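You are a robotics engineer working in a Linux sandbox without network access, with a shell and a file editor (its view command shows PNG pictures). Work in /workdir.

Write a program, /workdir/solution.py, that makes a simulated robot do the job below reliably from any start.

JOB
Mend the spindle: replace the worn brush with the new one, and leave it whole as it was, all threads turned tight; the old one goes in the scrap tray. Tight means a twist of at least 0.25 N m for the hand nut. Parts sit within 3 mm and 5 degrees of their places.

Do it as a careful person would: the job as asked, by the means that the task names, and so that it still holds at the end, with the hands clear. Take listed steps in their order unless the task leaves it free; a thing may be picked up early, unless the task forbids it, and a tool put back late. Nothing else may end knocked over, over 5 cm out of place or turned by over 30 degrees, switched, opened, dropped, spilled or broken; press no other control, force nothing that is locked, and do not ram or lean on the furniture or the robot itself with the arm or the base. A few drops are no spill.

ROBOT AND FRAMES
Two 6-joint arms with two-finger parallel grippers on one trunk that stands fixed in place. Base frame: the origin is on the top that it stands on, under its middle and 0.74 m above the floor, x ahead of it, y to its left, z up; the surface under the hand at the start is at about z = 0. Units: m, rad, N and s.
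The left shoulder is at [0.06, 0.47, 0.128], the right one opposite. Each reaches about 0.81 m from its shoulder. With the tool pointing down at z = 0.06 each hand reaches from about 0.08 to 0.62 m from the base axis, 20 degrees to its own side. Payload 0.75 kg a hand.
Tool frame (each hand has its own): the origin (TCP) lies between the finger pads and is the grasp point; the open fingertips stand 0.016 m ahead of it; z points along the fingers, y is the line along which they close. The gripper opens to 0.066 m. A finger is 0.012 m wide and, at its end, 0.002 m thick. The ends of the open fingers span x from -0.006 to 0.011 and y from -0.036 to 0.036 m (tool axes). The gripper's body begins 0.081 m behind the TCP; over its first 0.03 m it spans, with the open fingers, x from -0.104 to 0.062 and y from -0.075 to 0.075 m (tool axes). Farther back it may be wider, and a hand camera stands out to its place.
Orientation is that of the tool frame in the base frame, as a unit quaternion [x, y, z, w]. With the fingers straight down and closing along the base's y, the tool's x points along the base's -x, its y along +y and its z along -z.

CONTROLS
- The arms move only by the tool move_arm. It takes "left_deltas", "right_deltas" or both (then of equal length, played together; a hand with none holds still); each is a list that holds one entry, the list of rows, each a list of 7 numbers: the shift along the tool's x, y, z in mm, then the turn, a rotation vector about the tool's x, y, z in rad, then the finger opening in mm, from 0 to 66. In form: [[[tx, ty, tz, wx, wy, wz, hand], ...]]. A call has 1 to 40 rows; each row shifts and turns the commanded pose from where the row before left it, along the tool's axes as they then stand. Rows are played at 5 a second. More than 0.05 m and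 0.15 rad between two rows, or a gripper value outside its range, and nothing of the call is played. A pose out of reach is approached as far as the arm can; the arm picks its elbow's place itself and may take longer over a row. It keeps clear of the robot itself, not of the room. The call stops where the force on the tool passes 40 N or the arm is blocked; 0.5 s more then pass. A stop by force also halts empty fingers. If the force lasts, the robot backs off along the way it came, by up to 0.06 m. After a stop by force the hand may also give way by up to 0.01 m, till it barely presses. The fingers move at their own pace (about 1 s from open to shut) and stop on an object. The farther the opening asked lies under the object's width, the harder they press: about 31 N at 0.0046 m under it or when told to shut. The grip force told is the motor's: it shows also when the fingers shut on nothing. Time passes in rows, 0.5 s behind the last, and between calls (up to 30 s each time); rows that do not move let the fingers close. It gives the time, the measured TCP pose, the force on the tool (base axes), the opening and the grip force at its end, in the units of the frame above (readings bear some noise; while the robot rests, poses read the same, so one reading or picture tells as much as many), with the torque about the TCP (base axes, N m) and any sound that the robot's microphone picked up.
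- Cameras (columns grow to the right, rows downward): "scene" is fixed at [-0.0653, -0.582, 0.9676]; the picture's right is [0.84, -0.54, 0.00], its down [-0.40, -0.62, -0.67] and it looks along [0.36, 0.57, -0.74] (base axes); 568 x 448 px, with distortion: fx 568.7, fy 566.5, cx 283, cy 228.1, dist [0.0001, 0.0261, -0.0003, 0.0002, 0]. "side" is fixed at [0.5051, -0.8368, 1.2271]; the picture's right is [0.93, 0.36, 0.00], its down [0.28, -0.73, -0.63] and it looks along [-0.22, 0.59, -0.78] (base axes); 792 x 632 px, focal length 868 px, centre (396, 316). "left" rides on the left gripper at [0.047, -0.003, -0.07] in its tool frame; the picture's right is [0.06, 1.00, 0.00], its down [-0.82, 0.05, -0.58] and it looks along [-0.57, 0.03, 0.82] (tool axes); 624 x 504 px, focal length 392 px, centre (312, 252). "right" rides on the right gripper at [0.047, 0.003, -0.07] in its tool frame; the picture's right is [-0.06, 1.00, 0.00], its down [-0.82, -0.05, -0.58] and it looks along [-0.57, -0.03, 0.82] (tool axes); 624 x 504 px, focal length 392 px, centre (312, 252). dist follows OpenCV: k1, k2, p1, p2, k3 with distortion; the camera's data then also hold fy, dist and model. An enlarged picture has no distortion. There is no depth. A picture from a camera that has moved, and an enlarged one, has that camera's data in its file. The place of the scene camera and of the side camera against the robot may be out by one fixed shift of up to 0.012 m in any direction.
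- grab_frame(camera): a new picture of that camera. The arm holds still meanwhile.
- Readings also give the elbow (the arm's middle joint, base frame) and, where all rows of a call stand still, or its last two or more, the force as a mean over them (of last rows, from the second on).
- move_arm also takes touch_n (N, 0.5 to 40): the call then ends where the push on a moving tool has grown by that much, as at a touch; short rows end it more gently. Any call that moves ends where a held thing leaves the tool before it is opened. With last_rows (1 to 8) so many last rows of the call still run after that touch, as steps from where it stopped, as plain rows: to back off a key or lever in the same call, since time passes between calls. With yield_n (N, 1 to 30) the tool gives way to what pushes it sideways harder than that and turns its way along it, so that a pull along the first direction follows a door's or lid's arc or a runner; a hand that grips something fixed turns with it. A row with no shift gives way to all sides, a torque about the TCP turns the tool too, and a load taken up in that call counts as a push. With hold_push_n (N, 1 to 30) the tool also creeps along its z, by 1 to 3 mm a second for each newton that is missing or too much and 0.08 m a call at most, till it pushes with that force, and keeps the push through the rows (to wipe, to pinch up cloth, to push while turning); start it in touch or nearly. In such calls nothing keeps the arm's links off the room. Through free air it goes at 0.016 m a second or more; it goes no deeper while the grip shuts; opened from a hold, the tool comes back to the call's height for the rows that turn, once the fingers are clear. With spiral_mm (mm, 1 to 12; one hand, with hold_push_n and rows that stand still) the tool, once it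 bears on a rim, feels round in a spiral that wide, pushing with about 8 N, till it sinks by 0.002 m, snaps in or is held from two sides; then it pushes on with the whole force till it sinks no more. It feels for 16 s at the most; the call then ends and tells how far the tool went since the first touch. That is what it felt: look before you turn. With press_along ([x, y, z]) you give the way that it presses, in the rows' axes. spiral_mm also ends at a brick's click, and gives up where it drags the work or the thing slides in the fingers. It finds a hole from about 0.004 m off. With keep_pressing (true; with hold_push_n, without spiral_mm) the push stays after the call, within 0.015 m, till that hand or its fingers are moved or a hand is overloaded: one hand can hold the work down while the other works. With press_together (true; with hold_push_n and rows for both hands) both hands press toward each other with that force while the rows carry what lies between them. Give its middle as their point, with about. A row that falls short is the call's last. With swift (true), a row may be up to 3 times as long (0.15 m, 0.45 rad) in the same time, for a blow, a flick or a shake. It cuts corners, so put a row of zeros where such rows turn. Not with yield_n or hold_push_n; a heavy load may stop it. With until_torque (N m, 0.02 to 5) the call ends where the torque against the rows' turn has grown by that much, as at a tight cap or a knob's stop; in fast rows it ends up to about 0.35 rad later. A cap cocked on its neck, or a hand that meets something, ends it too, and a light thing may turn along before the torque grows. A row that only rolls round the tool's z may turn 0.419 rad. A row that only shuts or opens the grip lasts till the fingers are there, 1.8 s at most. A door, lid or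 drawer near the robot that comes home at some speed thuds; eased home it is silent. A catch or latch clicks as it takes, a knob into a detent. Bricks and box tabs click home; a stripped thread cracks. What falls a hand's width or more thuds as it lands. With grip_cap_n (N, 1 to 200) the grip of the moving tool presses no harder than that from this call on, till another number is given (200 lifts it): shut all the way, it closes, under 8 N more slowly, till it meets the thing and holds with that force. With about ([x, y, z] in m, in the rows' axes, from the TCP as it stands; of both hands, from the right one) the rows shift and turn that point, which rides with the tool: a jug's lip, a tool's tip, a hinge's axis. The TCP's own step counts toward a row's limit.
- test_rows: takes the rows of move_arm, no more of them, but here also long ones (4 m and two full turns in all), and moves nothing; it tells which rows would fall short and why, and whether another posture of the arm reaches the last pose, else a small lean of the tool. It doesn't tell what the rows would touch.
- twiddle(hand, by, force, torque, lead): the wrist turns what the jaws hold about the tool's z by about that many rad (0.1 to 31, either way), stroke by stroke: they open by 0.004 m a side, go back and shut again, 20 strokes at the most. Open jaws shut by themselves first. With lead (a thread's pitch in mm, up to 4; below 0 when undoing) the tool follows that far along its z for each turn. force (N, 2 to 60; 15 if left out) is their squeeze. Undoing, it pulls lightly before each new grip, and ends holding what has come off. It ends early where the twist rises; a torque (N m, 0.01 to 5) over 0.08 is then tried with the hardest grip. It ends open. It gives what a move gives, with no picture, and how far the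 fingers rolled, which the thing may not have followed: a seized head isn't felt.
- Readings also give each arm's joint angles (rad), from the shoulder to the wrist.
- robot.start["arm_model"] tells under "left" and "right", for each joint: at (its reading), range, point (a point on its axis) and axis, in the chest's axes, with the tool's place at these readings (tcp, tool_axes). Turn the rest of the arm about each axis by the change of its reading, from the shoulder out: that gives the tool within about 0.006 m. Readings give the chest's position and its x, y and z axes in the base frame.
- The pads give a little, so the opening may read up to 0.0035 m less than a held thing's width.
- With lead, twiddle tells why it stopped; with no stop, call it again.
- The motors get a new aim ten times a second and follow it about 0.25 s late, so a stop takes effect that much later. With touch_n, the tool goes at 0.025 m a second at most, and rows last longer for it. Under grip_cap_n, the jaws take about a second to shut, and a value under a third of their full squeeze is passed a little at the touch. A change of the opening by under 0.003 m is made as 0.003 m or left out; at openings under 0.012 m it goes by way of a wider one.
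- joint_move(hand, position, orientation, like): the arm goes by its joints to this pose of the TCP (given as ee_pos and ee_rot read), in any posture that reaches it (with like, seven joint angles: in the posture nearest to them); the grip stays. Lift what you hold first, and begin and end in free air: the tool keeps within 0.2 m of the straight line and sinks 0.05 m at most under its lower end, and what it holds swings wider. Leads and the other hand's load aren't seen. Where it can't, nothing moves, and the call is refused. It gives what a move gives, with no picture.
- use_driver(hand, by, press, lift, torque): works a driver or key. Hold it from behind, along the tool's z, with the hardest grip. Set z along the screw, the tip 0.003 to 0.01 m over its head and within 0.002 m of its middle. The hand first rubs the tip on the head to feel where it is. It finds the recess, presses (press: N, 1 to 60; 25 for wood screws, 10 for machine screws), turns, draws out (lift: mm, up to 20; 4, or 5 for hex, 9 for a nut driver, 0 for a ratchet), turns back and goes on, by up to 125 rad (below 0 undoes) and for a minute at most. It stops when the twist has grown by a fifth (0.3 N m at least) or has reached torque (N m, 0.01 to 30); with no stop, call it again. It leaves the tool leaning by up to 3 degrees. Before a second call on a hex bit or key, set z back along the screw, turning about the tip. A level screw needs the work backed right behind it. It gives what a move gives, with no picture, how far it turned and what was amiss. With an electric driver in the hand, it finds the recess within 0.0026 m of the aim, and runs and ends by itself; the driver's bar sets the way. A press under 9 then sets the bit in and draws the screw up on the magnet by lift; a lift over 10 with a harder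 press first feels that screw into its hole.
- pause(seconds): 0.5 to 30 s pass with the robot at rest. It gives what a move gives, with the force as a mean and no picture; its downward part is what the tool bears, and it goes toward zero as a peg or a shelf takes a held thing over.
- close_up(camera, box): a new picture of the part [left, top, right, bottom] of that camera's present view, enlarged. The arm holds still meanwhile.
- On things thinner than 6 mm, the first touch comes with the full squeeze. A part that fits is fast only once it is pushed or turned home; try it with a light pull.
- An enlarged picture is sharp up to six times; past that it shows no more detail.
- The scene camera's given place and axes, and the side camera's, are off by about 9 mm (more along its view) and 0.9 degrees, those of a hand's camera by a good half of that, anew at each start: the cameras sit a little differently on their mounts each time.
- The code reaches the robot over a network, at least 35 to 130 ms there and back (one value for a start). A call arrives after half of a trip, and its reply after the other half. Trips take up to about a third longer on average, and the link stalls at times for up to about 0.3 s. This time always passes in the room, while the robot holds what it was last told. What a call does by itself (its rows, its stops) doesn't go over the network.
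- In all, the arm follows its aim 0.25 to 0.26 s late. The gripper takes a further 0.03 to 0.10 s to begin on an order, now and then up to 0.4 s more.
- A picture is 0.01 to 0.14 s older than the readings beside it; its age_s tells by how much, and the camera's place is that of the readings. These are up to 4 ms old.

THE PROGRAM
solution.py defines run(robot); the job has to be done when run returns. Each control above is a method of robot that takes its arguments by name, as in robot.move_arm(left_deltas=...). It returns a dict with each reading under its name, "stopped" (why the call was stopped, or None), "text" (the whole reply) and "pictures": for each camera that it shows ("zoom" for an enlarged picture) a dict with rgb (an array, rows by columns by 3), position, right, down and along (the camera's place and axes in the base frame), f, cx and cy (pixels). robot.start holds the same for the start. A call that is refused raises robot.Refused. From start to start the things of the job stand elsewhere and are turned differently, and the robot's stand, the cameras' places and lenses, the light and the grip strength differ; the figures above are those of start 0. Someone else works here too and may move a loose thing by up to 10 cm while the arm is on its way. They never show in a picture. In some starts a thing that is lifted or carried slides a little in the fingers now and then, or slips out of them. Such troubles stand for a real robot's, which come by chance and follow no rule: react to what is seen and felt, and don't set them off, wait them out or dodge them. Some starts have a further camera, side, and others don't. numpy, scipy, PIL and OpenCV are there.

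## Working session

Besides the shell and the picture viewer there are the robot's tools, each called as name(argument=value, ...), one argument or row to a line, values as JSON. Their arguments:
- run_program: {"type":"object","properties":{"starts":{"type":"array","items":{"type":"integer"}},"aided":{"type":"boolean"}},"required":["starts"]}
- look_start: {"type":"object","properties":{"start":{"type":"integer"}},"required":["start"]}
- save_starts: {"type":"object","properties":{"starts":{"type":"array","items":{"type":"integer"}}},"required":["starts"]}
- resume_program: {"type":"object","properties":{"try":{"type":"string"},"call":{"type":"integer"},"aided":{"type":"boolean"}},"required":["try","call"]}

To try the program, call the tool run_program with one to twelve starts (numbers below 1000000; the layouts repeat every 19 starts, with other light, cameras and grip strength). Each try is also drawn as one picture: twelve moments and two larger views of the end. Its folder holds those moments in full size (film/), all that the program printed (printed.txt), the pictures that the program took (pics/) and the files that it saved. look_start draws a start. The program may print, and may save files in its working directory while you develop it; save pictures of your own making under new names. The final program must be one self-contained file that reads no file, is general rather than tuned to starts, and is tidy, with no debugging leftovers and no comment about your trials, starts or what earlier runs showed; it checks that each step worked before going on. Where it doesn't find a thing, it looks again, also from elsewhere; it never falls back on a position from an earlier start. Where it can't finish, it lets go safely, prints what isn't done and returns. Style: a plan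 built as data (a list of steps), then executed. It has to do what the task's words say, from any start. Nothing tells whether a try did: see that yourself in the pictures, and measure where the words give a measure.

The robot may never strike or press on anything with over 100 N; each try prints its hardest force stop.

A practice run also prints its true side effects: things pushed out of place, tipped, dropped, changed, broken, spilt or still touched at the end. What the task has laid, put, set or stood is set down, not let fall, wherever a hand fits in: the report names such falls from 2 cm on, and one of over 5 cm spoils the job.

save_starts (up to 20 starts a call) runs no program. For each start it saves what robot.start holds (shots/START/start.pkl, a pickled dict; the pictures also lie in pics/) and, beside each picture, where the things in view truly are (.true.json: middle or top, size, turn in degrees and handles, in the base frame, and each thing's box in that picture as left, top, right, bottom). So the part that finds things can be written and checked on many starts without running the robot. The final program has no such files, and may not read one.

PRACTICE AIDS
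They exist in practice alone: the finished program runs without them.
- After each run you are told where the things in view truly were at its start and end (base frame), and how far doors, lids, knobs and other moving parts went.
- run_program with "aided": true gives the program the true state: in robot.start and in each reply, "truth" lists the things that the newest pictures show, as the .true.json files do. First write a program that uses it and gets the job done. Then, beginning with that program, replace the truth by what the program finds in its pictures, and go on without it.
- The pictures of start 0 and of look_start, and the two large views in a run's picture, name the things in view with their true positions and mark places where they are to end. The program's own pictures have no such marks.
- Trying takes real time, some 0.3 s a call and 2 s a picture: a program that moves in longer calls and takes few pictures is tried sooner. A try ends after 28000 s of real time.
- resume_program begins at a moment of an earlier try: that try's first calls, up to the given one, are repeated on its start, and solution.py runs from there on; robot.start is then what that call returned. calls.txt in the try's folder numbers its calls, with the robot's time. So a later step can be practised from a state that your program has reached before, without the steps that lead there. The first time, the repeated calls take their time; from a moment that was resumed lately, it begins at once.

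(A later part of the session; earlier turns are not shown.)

```bash
cd /workdir && ls && wc -l src/*.py && cat src/a_head.py src/d_arm.py
```

```text
dev
pics
runs
shots
solution.py
src
start0
tmp
   63 src/a_head.py
  120 src/b_model.py
  423 src/c_vision.py
  296 src/d_arm.py
  864 src/e_job.py
 1766 total
import cv2
import numpy as np
from scipy.spatial.transform import Rotation

MM = 0.001
UP = np.array([0.0, 0.0, 1.0])


# ---------------------------------------------------------------- geometry

def unit(v):
    return v / (np.linalg.norm(v, axis=-1, keepdims=True) + 1e-12)


def turn(rotvec):
    return Rotation.from_rotvec(rotvec).as_matrix()


def rotvec(matrix):
    return Rotation.from_matrix(matrix).as_rotvec()


def swing(a, b):
    """The smallest rotation that takes direction a to direction b."""
    axis = np.cross(a, b)
    return turn(unit(axis) * np.arctan2(np.linalg.norm(axis), a @ b))


def heading(angle):
    return np.array([np.cos(angle), np.sin(angle), 0.0])


def flat(v):
    return np.array([v[0], v[1], 0.0])


class Pose:
    """A place p and axes R. a @ b chains poses; a(points) maps points."""

    def __init__(self, p=(0, 0, 0), R=None):
        self.p = np.array(p, float)
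        self.R = np.eye(3) if R is None else np.array(R, float)

    def __matmul__(self, other):
        return Pose(self(other.p), self.R @ other.R)

    def __call__(self, points):
        return np.asarray(points) @ self.R.T + self.p

    @property
    def inv(self):
        return Pose(-self.R.T @ self.p, self.R.T)

    @property
    def axis(self):
        return self.R[:, 2]

    def raised(self, height):
        return Pose(self.p + height * self.axis, self.R)

    def shifted(self, offset):
        return Pose(self.p + offset, self.R)



# ---------------------------------------------------------------- the arms

OPEN = 66.0
DOWNWARD = np.diag([-1.0, 1.0, -1.0])


class Trouble(Exception):
    """A step did not work."""


class OutOfReach(Trouble):
    """A move was not begun, because the arm can't follow it."""


def aim(yaw, tilt):
    """Tool axes that point down, tilted by tilt toward the heading yaw."""
    return turn(UP * yaw) @ turn([0, -tilt, 0]) @ DOWNWARD


def lattice(*spans):
    return np.stack(np.meshgrid(*spans), -1).reshape(-1, 3) * MM


# Points on the outside of the open hand, in tool axes: fingers, camera, body and wrist.
HAND = np.vstack([lattice([-3, 7], [-35, 35], [16, 5]), lattice([-12, 19], [-45, -33, 33, 45], [-33]),
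                  lattice([32, 62], [-15, 15], [-66]),
                  lattice(np.linspace(-104, 62, 12), np.linspace(-75, 75, 11), [-81, -111]),
                  lattice([-45, 0, 45], [-45, -15, 15, 45], [-140, -170, -200, -230])])


class Chain:
    """The six joints of an arm, as its model tells them."""

    def __init__(self, model, chest):
        self.live = [k for k, axis in enumerate(model["axis"]) if any(axis)]
        self.at, self.limits, points, axes = (np.array(model[key], float)[self.live]
                                              for key in ("at", "range", "point", "axis"))
        self.points, self.axes = points + chest, unit(axes)
        self.end = Pose(chest + model["tcp"], turn(rotvec(np.transpose(model["tool_axes"]))))

    def frames(self, joints):
        """The tool's pose, and each joint's point and axis."""
        pose, points, axes = Pose(), [], []
        for point, axis, R in zip(self.points, self.axes, turn(self.axes * (joints - self.at)[:, None])):
            points.append(pose(point))
            axes.append(pose.R @ axis)
            pose = pose @ Pose(point - R @ point, R)
        return pose @ self.end, np.array(points), np.array(axes)


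def leverage(tool, points, axes):
    """How a tool shifts and turns (its own axes) with each of the arm's errors: six joint offsets,
    two leans of its foot and three sags (degrees), a shift of the tool (mm) and a turn of
    its camera (degrees)."""
    points, axes = np.r_[points, points[[0, 0]]], np.r_[axes, np.eye(3)[:2]]
    moved = np.cross(axes, tool.p - points)
    J = np.c_[moved @ tool.R, axes @ tool.R].T * np.radians(1)
    bent = [1, 2, 4]
    return np.c_[J, J[:, bent] * -moved[bent, 2] / 0.3, np.diag([MM] * 3 + [np.radians(1)] * 3)]


def corrected(read, levers, errors):
    twist = levers[:, :len(errors)] @ errors
    return read @ Pose(twist[:3], turn(twist[3:]))


ERROR_SPREAD = [0.5, 0.5, 0.5, 2.5, 2.5, 3, 0.6, 0.6, 0.3, 0.3, 0.3, 1, 1, 2, 0.7, 0.7, 0.7]


# The joints are soft. Each sags (rad for a metre of lever) and, when it moves, trails its aim
# by its friction (rad, and rad for a metre of lever).
SAG = np.array([0, 0.04, 0.018, 0.012, 0.012, 0])
FRICTION = np.array([[0.001, 0.0015, 0.007, 0.0015, 0.003, 0.0005], [0, 0.022, 0, 0, 0, 0]])


def dragged(drag, step):
    """Which way friction holds each joint back (-1 to 1) after it has moved by step."""
    return drag + (np.sign(step) - drag) * (1 - np.exp(-np.abs(step) / 0.004))


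class Sighting:
    """An upright thing as a hand saw it, kept so that it can be placed anew with better errors."""

    def __init__(self, arm, fit, height):
        self.read, self.levers, self.joints, self.height = arm.read_tool, arm.levers, arm.joints, height
        self.seen = corrected(self.read, self.levers, arm.errors).inv @ fit.pose
        away = np.linalg.norm(fit.pose(UP * height) - arm.camera.p)
        self.spread = np.r_[np.hypot(fit.spread[:3], 0.3 + 4 * away), np.hypot(fit.spread[[4, 3]], 0.2)]

    def pose(self, errors):
        return corrected(self.read, self.levers, errors) @ self.seen

    def place(self, errors):
        return self.pose(errors)(UP * self.height) - UP * self.height

    def misfit(self, errors, place):
        pose = self.pose(errors)
        shift = pose(UP * self.height) - UP * self.height - place
        return np.r_[shift / MM, np.degrees(pose.axis[:2])] / self.spread


class Arm:
    """One arm with its camera. It learns its own errors from what it sees, and its poses
    are corrected for them."""

    def __init__(self, robot, side):
        self.robot, self.side, self.fingers = robot, side, OPEN
        self.chain = Chain(robot.start["arm_model"][side], np.array(robot.start["chest position"]))
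        self.shoulder = self.chain.points[1]
        self.errors, self.drag, self.spindle = np.zeros(len(ERROR_SPREAD)), np.zeros(6), None
        self.spindle_sightings, self.table_sightings = [], []
        self.read(robot.start)
        self.lens = robot.start["pictures"][side]
        self.told_mount = self.read_tool.inv @ View(self.lens).pose
        self.mount, self.mount_share = fit_mount([(self.lens, self.opening)], self.told_mount)

    def read(self, reply):
        def get(name):
            return reply[f"{self.side}_{name}"]
        self.read_tool = Pose(get("ee_pos"), Rotation.from_quat(get("ee_rot")).as_matrix())
        self.force = np.array(reply.get(f"{self.side}_mean force", get("ft_force")))
        self.torque, self.opening = np.array(get("wrist_torque")), get("opening")
        self.joints = np.array(get("joint angles"))[self.chain.live]
        self.levers, self.reply = leverage(*self.chain.frames(self.joints)), reply
        return reply

    @property
    def tool(self):
        return corrected(self.read_tool, self.levers, self.errors[:-3])

    @property
    def camera(self):
        return corrected(self.read_tool, self.levers, self.errors) @ self.mount

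    def learn(self):
        """Fit the arm's errors and the spindle's place to all that this hand has seen upright."""
        def residuals(x):
            place = self.spindle + np.r_[x[-2:], 0] * MM
            return np.concatenate([s.misfit(x[:-2], place) for s in self.spindle_sightings]
                                  + [s.misfit(x[:-2], 0)[2:] for s in self.table_sightings])

        x, _ = solve(residuals, np.r_[self.errors, 0, 0], ERROR_SPREAD + [100, 100], 4.0, 3)
        self.errors, self.spindle = x[:-2], self.spindle + np.r_[x[-2:], 0] * MM

    def shaft(self):
        """The spindle's place, as seen from the postures most like the present one."""
        weights = [(0.02 + np.sum((s.joints - self.joints) ** 2 * [1, 1, 1, 1, 1, 0.1])) ** -2
                   / np.sum(s.spread[:2] ** 2) for s in self.spindle_sightings]
        return np.average([s.place(self.errors) for s in self.spindle_sightings], 0, weights)

    def bearing(self, point):
        return np.arctan2(point[1] - self.shoulder[1], point[0] - self.shoulder[0])

    def distance(self, point):
        return np.linalg.norm(flat(point - self.shoulder))

    def point(self, bearing, distance, height):
        return flat(self.shoulder) + distance * heading(bearing) + UP * height

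    def look(self, point=None, radius=0.0):
        """A picture from the hand camera, enlarged about point if one is given."""
        size, f = np.array(self.lens["rgb"].shape[1::-1]), self.lens["f"]
        local = UP if point is None else self.camera.inv(point)
        half = size / size[1] * max(f * radius / abs(local[2]), size[1] / 12)
        if point is None or half[1] > 0.45 * size[1]:
            picture = self.robot.grab_frame(camera=self.side)["pictures"][self.side]
        else:
            centre = np.array([self.lens["cx"], self.lens["cy"]]) + f * local[:2] / abs(local[2])
            centre = np.clip(centre, half, size - half)
            box = [int(v) for v in np.round(np.r_[centre - half, centre + half])]
            picture = self.robot.close_up(camera=self.side, box=box)["pictures"]["zoom"]
        view = View(picture)
        self.read_tool = view.pose @ self.told_mount.inv
        view.pose = self.camera
        mask_fingers(view, view.pose @ self.mount.inv, self.opening)
        return view

    def path(self, start, goal, stride):
        """Poses from start to goal that swing round the shoulder, as the arm does."""
        sweep = self.bearing(goal.p) - self.bearing(start.p)

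        def about(angle):
            return Pose(self.shoulder, turn(UP * angle)) @ Pose(-self.shoulder)

        near = about(-sweep) @ goal
        twist = rotvec(start.R.T @ near.R)
        length = np.hypot(np.linalg.norm(near.p - start.p),
                          sweep * max(self.distance(start.p), self.distance(goal.p)))
        count = int(max(1, np.ceil(length / stride), np.ceil((np.linalg.norm(twist) + abs(sweep)) / 0.12)))
        return [about(u * sweep) @ Pose(start.p + u * (near.p - start.p), start.R @ turn(u * twist))
                for u in np.arange(1, count + 1) / count]

    def reach(self, goal, joints, anchor):
        """The joints near these that bring the tool to goal."""
        weight = np.array([1, 1, 1, 0.2, 0.2, 0.2])
        low, high = self.chain.limits.T + [[0, 0, 0.25, 0, 0, 0], [0] * 6]
        for _ in range(15):
            read, points, axes = self.chain.frames(joints)
            tool = corrected(anchor @ read, leverage(read, points, axes), self.errors[:-3])
            miss = weight * np.r_[goal.p - tool.p, rotvec(goal.R @ tool.R.T)]
            J = weight[:, None] * np.c_[np.cross(axes, tool.p - points), axes].T
            step = np.linalg.solve(J.T @ J + 1e-6 * np.eye(6), J.T @ miss)
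            if np.abs(step).max() < 2e-4:
                break
            joints = np.clip(joints + step / max(1, 4 * np.abs(step).max()), low, high)
        if np.linalg.norm(miss) > 8 * MM:
            raise OutOfReach(f"the {self.side} hand can't reach {np.round(goal.p, 2)}")
        return joints

    def trace(self, goals, stride):
        """The joints along the way through these goals."""
        poses, postures = [self.tool], [self.joints]
        anchor = self.read_tool @ self.chain.frames(self.joints)[0].inv
        for goal in goals:
            poses += self.path(poses[-1], goal, stride)
        for pose in poses[1:]:
            postures.append(self.reach(pose, postures[-1], anchor))
        return np.array(postures)

    def softness(self, joints):
        """Each joint's sag and friction in this posture."""
        tool, points, axes = self.chain.frames(joints)
        lever = -np.cross(axes, tool.p - points)[:, 2]
        return SAG * lever, FRICTION[0] + FRICTION[1] * np.abs(lever)

    def rows(self, postures):
        """Rows that lead the joints through these postures, allowing for sag and friction.
        Gives the rows and the drag at their end."""
        drag, aims, rows = self.drag, [], []
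        for step, joints in zip(np.diff(postures, axis=0, prepend=postures[:1]), postures):
            drag = dragged(drag, step)
            sag, friction = self.softness(joints)
            aims.append(self.chain.frames(joints - sag + drag * friction)[0])
        for step in (a.inv @ b for a, b in zip(aims, aims[1:])):
            parts = int(1 + max(np.linalg.norm(step.p) / 0.048, np.linalg.norm(rotvec(step.R)) / 0.145))
            rows += [[*(step.p / MM / parts), *(rotvec(step.R) / parts), self.fingers]] * parts
        return rows, drag

    def still(self, count):
        return [[0, 0, 0, 0, 0, 0, self.fingers]] * count

    def play(self, rows, **options):
        """Play the rows; gives the reason if the call was stopped."""
        for first in range(0, len(rows), 40):
            chunk, before = [[float(v) for v in row] for row in rows[first:first + 40]], self.joints
            reply = self.read(self.robot.move_arm(**{f"{self.side}_deltas": [chunk]}, **options))
            self.drag = dragged(self.drag, self.joints - before)
            if reply["stopped"]:
                return reply["stopped"]
        return None

    def move(self, *goals, stride=0.03, **options):
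        postures = self.trace(goals, stride)
        rows, drag = self.rows(postures)
        stopped = self.play(rows + self.still(1), **options)
        if not stopped:
            stuck = np.exp(-np.abs(np.diff(postures, axis=0)).sum(0) / 0.01)
            self.drag = np.clip(drag + stuck * (postures[-1] - self.joints) / self.softness(self.joints)[1], -1, 1)
        return stopped

    def miss(self, goal):
        """How far (m) the tool is from goal, with its lean counted in and its heading left out."""
        tool = self.tool
        return np.linalg.norm(np.r_[goal.p - tool.p, 0.05 * rotvec(goal.R @ tool.R.T)[:2]])

    def settle(self, goal, within=1.0 * MM, tries=4):
        """Correct for the joints' sag and friction till the tool is at goal."""
        for _ in range(tries):
            if self.miss(goal) < within:
                break
            self.move(goal)

    def downward(self):
        """The way straight down, in the axes of the rows."""
        start, end = (self.chain.frames(joints)[0] for joints in self.trace([self.tool.shifted(-0.02 * UP)], 0.04))
        return [float(v) for v in unit(start.inv(end.p))]

    def press(self, force, rows, **options):
        """Through the rows, creep straight down till the tool pushes with this force."""
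        return self.play(rows, hold_push_n=force, press_along=self.downward(), **options)

    def roll_rows(self, angle, step=0.41, rise=0.0):
        """Rows that turn a downward tool by angle about the vertical, and raise it."""
        count = int(np.ceil(abs(angle) / step))
        return [[0, 0, -rise / MM / count, 0, 0, -angle / count, self.fingers]] * count

    @property
    def roll(self):
        """How far the wrist has turned a downward tool about the vertical."""
        return self.joints[5] * np.sign(self.chain.axes[5] @ -self.chain.end.axis)

    def grip(self, opening, **options):
        self.fingers = float(opening)
        return self.play(self.still(1), **options)
```

```bash
cd /workdir && cat src/e_job.py | head -520
```

```text
# ---------------------------------------------------------------- how parts lie and are held

NUT, WORN, NEW = "hand nut", "worn brush", "new brush"
UPPER = ["spacer", "felt disc", "cotton mop", "clamp flange", NUT]
RINGS = (NUT, "spacer")         # the other parts are discs with a boss
SLANT = np.radians(52)          # the tilt of a hand that grips far below the shaft's tip
LEAN_BACK = SLANT - np.pi / 2   # between these two tilts a held part turns by a quarter
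PINCH = np.radians(60)          # the tilt of a hand that gets one finger under a disc's rim
TIP = 180 * MM                  # the height of the shaft's tip
STEP = 161 * MM                 # the height of the step under its thread
CARRY = 232 * MM                # a hand at this height carries any part over the tip
PITCH = 1.75 * MM
THREAD = 6.1 * PITCH            # how far the nut travels on its thread
ROLL = 2.8                      # how far the wrist may turn either way
TIGHT = 0.65                    # N m as read: well over what is asked, whatever the wrist's friction
LEAFLET = 0.27                  # the height of the leaflet
POST = [Solid(50, 0, 60, GREY), Solid(30, 0, 900, GREY)]
FOOT = [Solid(105, 0, 20, BLACK), Solid(70, 0, 150, BLACK)]

# For each part: the height on it that the fingertips reach down to, and its width there.
HOLDS = {name: (tips * MM, width * MM) for name, tips, width in [
    (NUT, 4, 38), ("clamp flange", 6, 31.4), ("cotton mop", 19.5, 36.2), ("felt disc", 19.5, 36.2),
    ("spacer", 2.5, 38.4), (WORN, 18, 36.2), (NEW, 18, 36.2)]}


def height_of(name):
    return max(s.high for s in SHAPES[name])


def widest(name):
    return max(SHAPES[name], key=lambda s: s.radius)


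def radius_of(name):
    return HOLDS[name][1] / 2 if name in RINGS else widest(name).radius


def middle_of(name):
    """The point on a part's axis at which it is held."""
    return UP * (HOLDS[name][0] + height_of(name)) / 2


def tilt_for(name):
    """Upright, the hand's body would meet the shaft's tip before the fingers reach the low parts."""
    return SLANT if name in (WORN, NEW) else np.radians(42) if name == "spacer" else 0.0


def yaw_of(pose):
    return np.arctan2(pose.R[1, 0], pose.R[0, 0])


def upright(place, yaw=0.0):
    return Pose(place, turn(UP * yaw))


def way_up(pose):
    """1 for a part that stands, 0 for one on its side, -1 for one upside down."""
    return int(pose.axis[2] / 0.7)


def stands_on_table(pose):
    return pose.axis[2] > 0.997 and abs(pose.p[2]) < 0.01


def rests(name):
    """The poses in which a part can lie over the origin."""
    poses = [Pose()]
    if name != "spacer":
        poses += [Pose(UP * height_of(name), turn([np.pi, 0, 0]))]
    if name != "clamp flange":
        side = Pose(UP * radius_of(name), turn([0, np.pi / 2, 0])) @ upright(-middle_of(name), np.pi / 8)
        poses += [upright((0, 0, 0), yaw) @ side for yaw in np.arange(16) * np.pi / 8]
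    return poses


def footing(name, pose):
    """A frame under a part, from which it is gripped as if it stood upright there."""
    if way_up(pose) == 1:
        return pose
    if way_up(pose) == -1:
        return upright(pose(UP * height_of(name)), yaw_of(pose))
    return upright(pose(middle_of(name)) - UP * radius_of(name), np.arctan2(pose.axis[1], pose.axis[0]))


def aligned(name, pose, yaw):
    """The heading nearest to yaw at which the fingers close squarely on the part."""
    if way_up(pose) == 0:
        return yaw + (yaw_of(footing(name, pose)) - yaw + np.pi / 2) % np.pi - np.pi / 2
    return yaw + (yaw_of(pose) - yaw) % (np.pi / 4) - np.pi / 8 if name == NUT else yaw


def grip_pose(name, pose, yaw, tilt):
    """The tool's pose for gripping a part that lies at pose."""
    foot, R = footing(name, pose), aim(yaw, tilt)
    ahead = 4 * MM * np.sign(tilt) if tilt else 0.0 if name == NUT else -2 * MM
    height = HOLDS[name][0] - min((R @ TIP_NEAR)[2], (R @ TIP_FAR)[2])
    return Pose(foot.p, swing(UP, foot.axis)) @ Pose(UP * height - ahead * heading(yaw), R)


def pinch_way(name, pose, yaw, side):
    """The tool's poses for looking at an upturned disc, for coming near, and for pinching its rim.
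    side (1 or -1) is the way that the wrist is rolled."""
    plate, face = widest(name), swing(UP, -pose.axis)
    R, ahead = face @ aim(yaw, PINCH) @ turn(UP * side * np.pi / 2), face @ heading(yaw)
    edge = pose(UP * plate.high) - plate.radius * ahead
    goal = Pose(edge + face @ aim(yaw, PINCH) @ [-31 * MM, 0, -3 * MM], R)
    return [goal.shifted(0.05 * UP - 0.04 * ahead), goal.shifted(0.008 * UP - 0.025 * ahead),
            goal.shifted(-0.015 * ahead), goal]


def laying_pose(name, place, yaw, side):
    """The tool's pose at which a pinched disc has its far edge just over the table, to lie at place."""
    plate, R = widest(name), aim(yaw, PINCH) @ turn(UP * side * np.pi / 2)
    edge = place + plate.radius * heading(yaw) + UP * (plate.high / 2 + 2 * MM)
    return Pose(edge - (2 * plate.radius + 3 * MM) * R[:, 2], R)


def view_pose(place, height, yaw, tilt, back=None):
    """The tool's pose from which its camera has a good view of a thing at place."""
    back = 0.02 + 0.1 * np.sin(tilt) if back is None else back
    return Pose(flat(place) - back * heading(yaw) + UP * height, aim(yaw, tilt))


def lifted(pose, height):
    """The tool's pose at this height over pose. A hand that leans back has to straighten up."""
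    R = swing(pose.axis, -UP) @ pose.R if pose.R[2, 0] > 0.4 else pose.R
    return Pose(flat(pose.p) + UP * height, R)


def fit_nut(view, pose, others=()):
    """The nut near pose, whichever way it is turned."""
    fits = [track([view], SHAPES[NUT], pose @ upright((0, 0, 0), yaw), 3, 1, others)
            for yaw in np.radians([0, 15, 30])]
    return max(fits, key=lambda fit: fit.count)


def hindrance(arm, way, relief):
    """How much a way down strains the arm's joints, or takes the hand into the things of the relief."""
    high = lifted(way[0], max(CARRY, way[0].p[2]))
    try:
        joints = arm.trace([high, *way], 0.05)[len(arm.path(arm.tool, high, 0.05)):]
    except OutOfReach:
        return np.inf
    strain = np.r_[0, 0.35 - np.abs(joints[:, 4]), joints[:, 2] - 2.65, 0.55 - joints[:, 2]].max()
    points = np.vstack([pose(HAND) for pose in way])
    return 10 * strain + np.clip((relief[cell_of(points)] - points[:, 2]) / (2 * MM), 0, 5).sum()


def cheapest(options, extra):
    """Of options = [(cost, choice), ...] the least cost plus extra(choice), and that choice."""
    least, best = np.inf, None
    for cost, choice in sorted(options, key=lambda option: option[0]):
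        if cost >= least:
            break
        total = cost + extra(choice)
        if total < least:
            least, best = total, choice
    if best is None:
        raise OutOfReach("the hands find no way to get there")
    return least, best


def headings(arm, place, step=0.15):
    """The headings that a hand can take at place, each with how far it is from straight ahead."""
    return [(abs(offset - 0.05), arm.bearing(place) + offset) for offset in np.arange(-2.4, 2.41, step)]


# ---------------------------------------------------------------- the job

class Job:
    def __init__(self, robot):
        self.robot = robot
        self.arms = [Arm(robot, "left"), Arm(robot, "right")]
        self.near = self.far = None     # the arms, by how near the spindle is to them
        self.stack = [WORN, *UPPER]     # the parts on the spindle, from the bottom
        self.loose = {}                 # the poses of the parts that lie about
        self.tray = None                # the middle of the scrap tray
        self.bare, self.white = np.zeros((2, *BENCH.shape[:2]), bool)
        self.hand = self.part = None    # the arm that holds a part, and which part
        self.held = self.width = None   # its pose in the tool's frame, and the fingers' opening on it
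        self.yaw = self.tilt = None     # the heading and tilt of the hand at work
        self.last_place = None          # where the part in work was last known to be
        self.slanted = {}               # each arm's heading for slanted work at the spindle
        self.nut_yaw = self.nut_rise = 0.0

    def other(self, arm):
        return self.arms[arm is self.arms[0]]

    def arm_for(self, name):
        return self.far if name in (WORN, NEW) else self.near

    # ---- what stands in the way

    def things(self, arm):
        """The spindle and the loose parts, as solids and poses."""
        return [(stack_shape(self.stack), Pose(arm.spindle)),
                *[(SHAPES[name], pose) for name, pose in self.loose.items()]]

    def leaflet_room(self):
        return clearance(self.white & ~self.bare)

    def relief(self, things):
        """How high these things, the robot, the tray and the leaflet stand over each cell of the table."""
        heights = LEAFLET * (self.leaflet_room() < 0.01)
        if self.tray is not None:
            rim = np.abs(np.linalg.norm(BENCH - self.tray, axis=-1) - 0.6 * TRAY_SIDE) < 0.02
            heights = np.maximum(heights, TRAY_RIM * rim)
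        for solids, pose in [*things, (POST, Pose()), *[(FOOT, Pose(flat(arm.shoulder))) for arm in self.arms]]:
            away = np.linalg.norm(BENCH - flat(pose.p), axis=-1)
            for s in solids:
                heights = np.maximum(heights, (pose.p[2] + s.high) * (away < s.radius + 5 * MM))
        return heights

    # ---- moving about

    def go(self, arm, *goals, **options):
        """A move through free air."""
        stopped = arm.move(*goals, **options)
        self.check_hold(arm)
        if stopped:
            raise Trouble(f"the {arm.side} hand was stopped: {stopped}")

    def travel(self, arm, goal):
        """Up to carrying height, round on the inner side, clear of the leaflet, and to goal."""
        tool = arm.tool
        if np.linalg.norm(flat(goal.p - tool.p)) < 0.02 and tool.p[2] > goal.p[2]:
            return self.go(arm, goal)
        first, last = (lifted(pose, max(CARRY, pose.p[2])) for pose in (tool, goal))
        start, end = arm.bearing(tool.p), arm.bearing(goal.p)
        if abs(end - start) < 0.2:
            return self.go(arm, first, last, goal)
        inner, room = min(arm.distance(tool.p), arm.distance(goal.p), 0.45), self.leaflet_room()
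        while inner > 0.24 and min(room[cell_of(arm.point(b, inner, 0))] for b in np.linspace(start, end, 20)) < 0.1:
            inner -= 0.02
        top = CARRY + 0.015
        self.go(arm, first, Pose(arm.point(start, inner, max(top, min(tool.p[2], goal.p[2]))), first.R),
                Pose(arm.point(end, inner, max(top, goal.p[2])), last.R), last, goal)

    def stand_back(self, arm):
        if arm.distance(arm.tool.p) > 0.25:
            bearing = arm.bearing(arm.tool.p)
            self.travel(arm, Pose(arm.point(bearing, 0.2, 0.33), aim(bearing, 0)))

    def approach(self, arm, place, tilt):
        """The heading for a hand that comes down on a part at place. A slanted hand comes a little
        from the side, so that its wrist stays bent, and where nothing is in its way."""
        if not tilt:
            return arm.bearing(place)
        at_spindle = np.linalg.norm(flat(place - arm.spindle)) < 0.03
        if at_spindle and arm in self.slanted:
            return self.slanted[arm]
        relief = self.relief([] if at_spindle else self.things(arm))
        _, yaw = cheapest(headings(arm, place),
                          lambda yaw: hindrance(arm, [Pose(place + 0.03 * UP, aim(yaw, tilt))], relief))
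        if at_spindle:
            self.slanted[arm] = yaw
        return yaw

    def face_spindle(self, arm, height, tilt, back=None):
        """Put the hand where its camera has a good view of the spindle."""
        lowest = arm.spindle + UP * SEAT["spacer" if arm is self.near else WORN]
        self.yaw = self.approach(arm, lowest, tilt if tilt > 0.5 else 0.0)
        self.travel(arm, view_pose(arm.spindle, height, self.yaw, tilt, back))

    def look_down(self, arm, place):
        """Put the hand where its camera sees place from high above, past the fingers."""
        bearing, distance = arm.bearing(place), arm.distance(place)
        reach = np.clip(distance - 0.1, 0.2, 0.45)
        tilt = max(-0.3, np.arctan2(distance - reach + 0.047, 0.35 - place[2]) - 0.4)
        self.travel(arm, Pose(arm.point(bearing, reach, 0.3), aim(bearing, tilt)))

    # ---- finding things

    def overlook(self, arm, bearing, tilt):
        """A wide view from the drawn-in hand. It adds to the map of where the table is bare, and
        where something white, like the leaflet, stands."""
        self.travel(arm, Pose(arm.point(bearing, 0.2, 0.33), aim(bearing, tilt)))
        view = arm.look()
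        if arm.spindle_sightings:
            tone, shown = bench_tones(view)
            self.bare |= shown & is_bare(tone)
            self.white |= shown & is_white(tone)
        return view

    def wide_views(self, arm, place=(0.3, 0.0, 0.0)):
        """Views of the table, toward place first, each from somewhere else."""
        middle, inward = arm.bearing(np.array(place)), -np.sign(arm.shoulder[1])
        for offset, tilt in [(0, 0), (-0.5, -0.2), (0.5, -0.2), (0, -0.3), (-1, 0), (1, 0), (0, 0.3), (-1.6, -0.2)]:
            if abs(middle + inward * offset) < 2:
                try:
                    yield self.overlook(arm, middle + inward * offset, tilt)
                except OutOfReach:
                    continue

    def survey(self):
        """Find the spindle and let both arms learn their errors on it; find the other things."""
        solids = stack_shape(self.stack)
        for views in zip(*(self.wide_views(arm) for arm in self.arms)):
            for arm, view in zip(self.arms, views):
                found = candidates(view, solids)
                if not arm.spindle_sightings and found and found[0][0] > 0.6:
                    arm.spindle = found[0][1]
            known = [arm.spindle for arm in self.arms if arm.spindle is not None]
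            if known:
                break
        else:
            raise Trouble("the spindle was not found")
        self.near, self.far = sorted(self.arms, key=lambda arm: arm.distance(known[0]))
        for arm in self.arms:
            arm.spindle = known[0] if arm.spindle is None else arm.spindle
        self.study(self.far, [(0.3, 0.3, 0.25), (0.2, SLANT, 0.13), (0.12, SLANT, 0.11), (0.215, SLANT, 0.07)])
        if NEW not in self.loose and not self.search(NEW, self.far, (0.3, 0.0, 0.0)):
            raise Trouble("the new brush was not found")
        self.look_for_tray()
        self.stand_back(self.far)
        slant = tilt_for("spacer")
        self.study(self.near, [(0.29, 0, 0.06), (0.2, slant, 0.1), (0.14, slant, 0.11)])
        for bearing in np.sign(self.near.shoulder[1]) * np.array([-0.4, 0.1, 0.6, 1.1]):
            self.overlook(self.near, bearing, -0.2)

    def study(self, arm, stations):
        for station in stations:
            self.face_spindle(arm, *station)
            self.see_spindle(arm)
        if len(arm.spindle_sightings) < 2:
            raise Trouble(f"the {arm.side} hand can't make out the spindle")

    def see_spindle(self, arm, names=None):
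        """Look at the spindle from where the hand is. Gives the view, and the fit or None."""
        names = self.stack if names is None else names
        reach = (0.05, 0.02, 0.01, 0.005)[min(3, len(arm.spindle_sightings))]
        middle = SEAT[names[-1]] if names else 40 * MM
        guess = upright(arm.spindle, self.nut_yaw)
        view = arm.look(guess(UP * middle), 0.07 + reach)
        fit = locate(view, stack_shape(names), guess, reach)
        if not fit.good() or fit.pose.axis[2] < 0.98 or np.linalg.norm(fit.pose.p - guess.p) > reach + 0.015:
            return view, None
        arm.spindle_sightings.append(Sighting(arm, fit, middle))
        arm.learn()
        return view, fit

    def is_seated(self, name):
        """Whether this part sits in its place on the spindle, on top of those before it."""
        arm, tilt = self.arm_for(name), tilt_for(name)
        below = [n for n in self.stack if n != name]
        self.stand_back(self.other(arm))
        self.face_spindle(arm, SEAT[name] + 0.075 if tilt else CARRY, tilt)
        view, fit = self.see_spindle(arm, below + [name])
        base = fit.pose if fit else Pose(arm.shaft())
        seat, others = base.raised(SEAT[name]), [(stack_shape(below), base)]
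        part = fit_nut(view, seat, others) if name == NUT else track([view], SHAPES[name], seat, 3, 1, others, 1.5)
        return part.good(0.55) and np.linalg.norm(part.pose.p - arm.shaft() - UP * SEAT[name]) < 4 * MM

    def see_tray(self, place):
        """Measure where the tray stands, from above place."""
        self.look_down(self.far, place)
        middle, share = find_tray([self.far.look()])
        self.tray = middle if share > 0.35 else None

    def look_for_tray(self):
        for view in self.wide_views(self.far):
            place, share = find_tray([view])
            if share > 0.25:
                self.see_tray(place)
                if self.tray is not None:
                    return
        raise Trouble("the scrap tray was not found")

    def is_scrapped(self, place):
        """Whether the worn brush lies in the tray, near place."""
        self.see_tray(place)
        fit = locate(self.far.look(place, 0.12), SHAPES[WORN], Pose(place), 0.04, floor=YELLOW)
        return (self.tray is not None and fit.good()
                and np.linalg.norm(fit.pose.p - self.tray - UP * TRAY_FLOOR) < 0.04)

    def see_loose(self, arm, name, place, reach, expected=None):
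        """Look for a part within reach of place, however it lies. Gives its pose or None."""
        view = arm.look(place + UP * height_of(name) / 2, radius_of(name) + 0.01 + reach)
        fit = expected and locate(view, SHAPES[name], expected, reach, floor=TABLE)
        if not (fit and fit.good(0.7) and stands_on_table(fit.pose)):
            guesses = [rest.shifted(place) for rest in rests(name)] + ([expected] if expected else [])
            fit = identify(view, SHAPES[name], guesses, reach, self.things(arm))
            if fit is None:
                return None
        if name == NUT and way_up(fit.pose):
            fit = fit_nut(view, fit.pose)
        pose = fit.pose
        if not fit.good(0.55) or footing(name, pose).p[2] < place[2] - 0.025:
            return None
        if stands_on_table(pose):
            arm.table_sightings.append(Sighting(arm, fit, height_of(name)))
            arm.learn()
            pose = upright(arm.table_sightings[-1].place(arm.errors), yaw_of(pose))
        return pose

    def search(self, name, arm, toward):
        """Check the places where the part seems to lie, in one view after another."""
        self.stand_back(self.other(arm))
        checked = []
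        for view in self.wide_views(arm, toward):
            mask_things(view, self.things(arm))
            for score, place in candidates(view, SHAPES[name], rests(name)):
                if (score < 0.5 or self.relief([])[cell_of(place)] > 0.1 or arm.distance(place) > 0.8
                        or any(np.linalg.norm(place - spot) < 0.03 for spot in checked)):
                    continue
                checked.append(place)
                self.look_down(arm, place)
                pose = self.see_loose(arm, name, place, 0.04)
                if pose:
                    self.loose[name] = pose
                    return True
        return False

    def search_spindle(self, name):
        """Whether a part that was lost there has slid home, hangs on the shaft or lies on the others."""
        arm = self.arm_for(name)
        if self.is_seated(name):
            self.stack.append(name)
            return True
        self.look_down(arm, arm.spindle + UP * SEAT[name])
        pose = (self.see_loose(arm, name, arm.spindle + UP * max(STEP, SEAT[name]), 0.02)
                or self.see_loose(arm, name, arm.spindle + UP * SEAT[name], 0.05))
        if pose is None:
            return False
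        rise = pose.p[2] - SEAT[name]
        on_shaft = way_up(pose) == 1 and np.linalg.norm(flat(pose.p - arm.shaft())) < 6 * MM
        if on_shaft and rise < (THREAD if name == NUT else 0) + 4 * MM:
            self.stack.append(name)
            self.nut_rise = np.clip(rise, 0, THREAD)
        else:
            self.loose[name] = pose
        return True

    def find_again(self, name):
        own = self.arm_for(name)
        if np.linalg.norm(flat(self.last_place - own.spindle)) < 0.1 and self.search_spindle(name):
            return
        if not any(self.search(name, arm, self.last_place) for arm in (own, self.other(own))):
            raise Trouble(f"the {name} was not found")

    def free_spot(self, arm, name, roomy):
        """A place on the bare table, out of the way, where this arm can lay the part down and
        its own arm can take it again. A slanted hand needs a roomy one."""
        own = self.arm_for(name)
        offsets = BENCH - flat(own.shoulder)
        distance, bearing = np.linalg.norm(offsets, axis=-1), np.arctan2(offsets[..., 1], offsets[..., 0])
        room = np.min([clearance(~self.bare) - radius_of(name) - 0.05, self.leaflet_room() - 0.14,
                       np.linalg.norm(BENCH - arm.spindle, axis=-1) - 0.21,
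                       distance - (0.32 if roomy else 0.24), 0.5 - distance,
                       0.55 + 0.15 * np.sin(self.tilt) - np.linalg.norm(BENCH - flat(arm.shoulder), axis=-1)], 0)
        for other, pose in self.loose.items():
            apart = max(radius_of(name) + radius_of(other) + 0.035, 0.15 if roomy else 0.1)
            room = np.minimum(room, np.linalg.norm(BENCH - flat(pose.p), axis=-1) - apart)
        cost = np.abs(bearing - own.bearing(own.spindle)) + 4 * distance - 100 * np.minimum(room, 0)
        best = np.unravel_index(cost.argmin(), cost.shape)
        if room[best] < -0.05:
            raise Trouble(f"there is no room on the table for the {name}")
        return BENCH[best]

    # ---- holding things

    def check_hold(self, arm):
        if arm is self.hand:
            self.last_place = self.underside
            if arm.opening < self.width - 6 * MM:
                self.hand = None
                raise Trouble(f"the {self.part} slipped out of the fingers")

    def grasp(self, arm, name, pose, tilt):
        """Close the fingers on the part that lies at pose."""
        self.yaw = aligned(name, pose, self.yaw)
        goal = grip_pose(name, pose, self.yaw, tilt)
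        arm.fingers = OPEN
        self.go(arm, goal.shifted(0.025 * UP - 0.04 * np.sin(tilt) * heading(self.yaw)), goal.shifted(0.025 * UP))
        self.go(arm, goal.shifted(0.01 * UP))
        self.go(arm, goal.shifted(0.002 * UP))
        arm.settle(goal, 1.5 * MM, 2)
        self.close_on(arm, name, pose, tilt)

    def close_on(self, arm, name, pose, tilt):
        arm.grip(0)
        if abs(arm.opening - HOLDS[name][1]) > 4 * MM:
            arm.grip(OPEN)
            raise Trouble(f"the fingers did not close on the {name}")
        self.hand, self.part, self.tilt, self.width = arm, name, tilt, arm.opening
        self.held = arm.tool.inv @ pose
        self.held.p[1] -= self.held(middle_of(name))[1]

    def see_held(self):
        """Measure how the part sits in the fingers."""
        arm, name = self.hand, self.part
        guess = arm.tool @ self.held
        view = arm.look(guess(UP * height_of(name)), radius_of(name) + 0.01)
        fit = locate(view, SHAPES[name], guess, 4 * MM)
        if fit.good(0.55) and np.linalg.norm(fit.pose.p - guess.p) < 0.02:
            self.held = arm.tool.inv @ fit.pose

    def carrying(self, place, yaw=None):
        """The tool's pose that has the held part level, with its underside at place."""
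        R = aim(self.yaw if yaw is None else yaw, self.tilt)
        R = swing(footing(self.part, Pose(R=R) @ self.held).axis, UP) @ R
        return Pose(place - footing(self.part, Pose(R=R) @ self.held).p, R)

    @property
    def underside(self):
        return footing(self.part, self.hand.tool @ self.held).p

    def carry(self, place, above, yaw=None):
        """Carry the held part to this height above place."""
        self.yaw = self.approach(self.hand, place, self.tilt) if yaw is None else yaw
        self.travel(self.hand, self.carrying(place + above * UP))

    def let_go(self):
        arm, self.hand = self.hand, None
        arm.grip(OPEN)
        self.go(arm, arm.tool.shifted(0.025 * UP))

    def lower_onto(self, place, slack):
```

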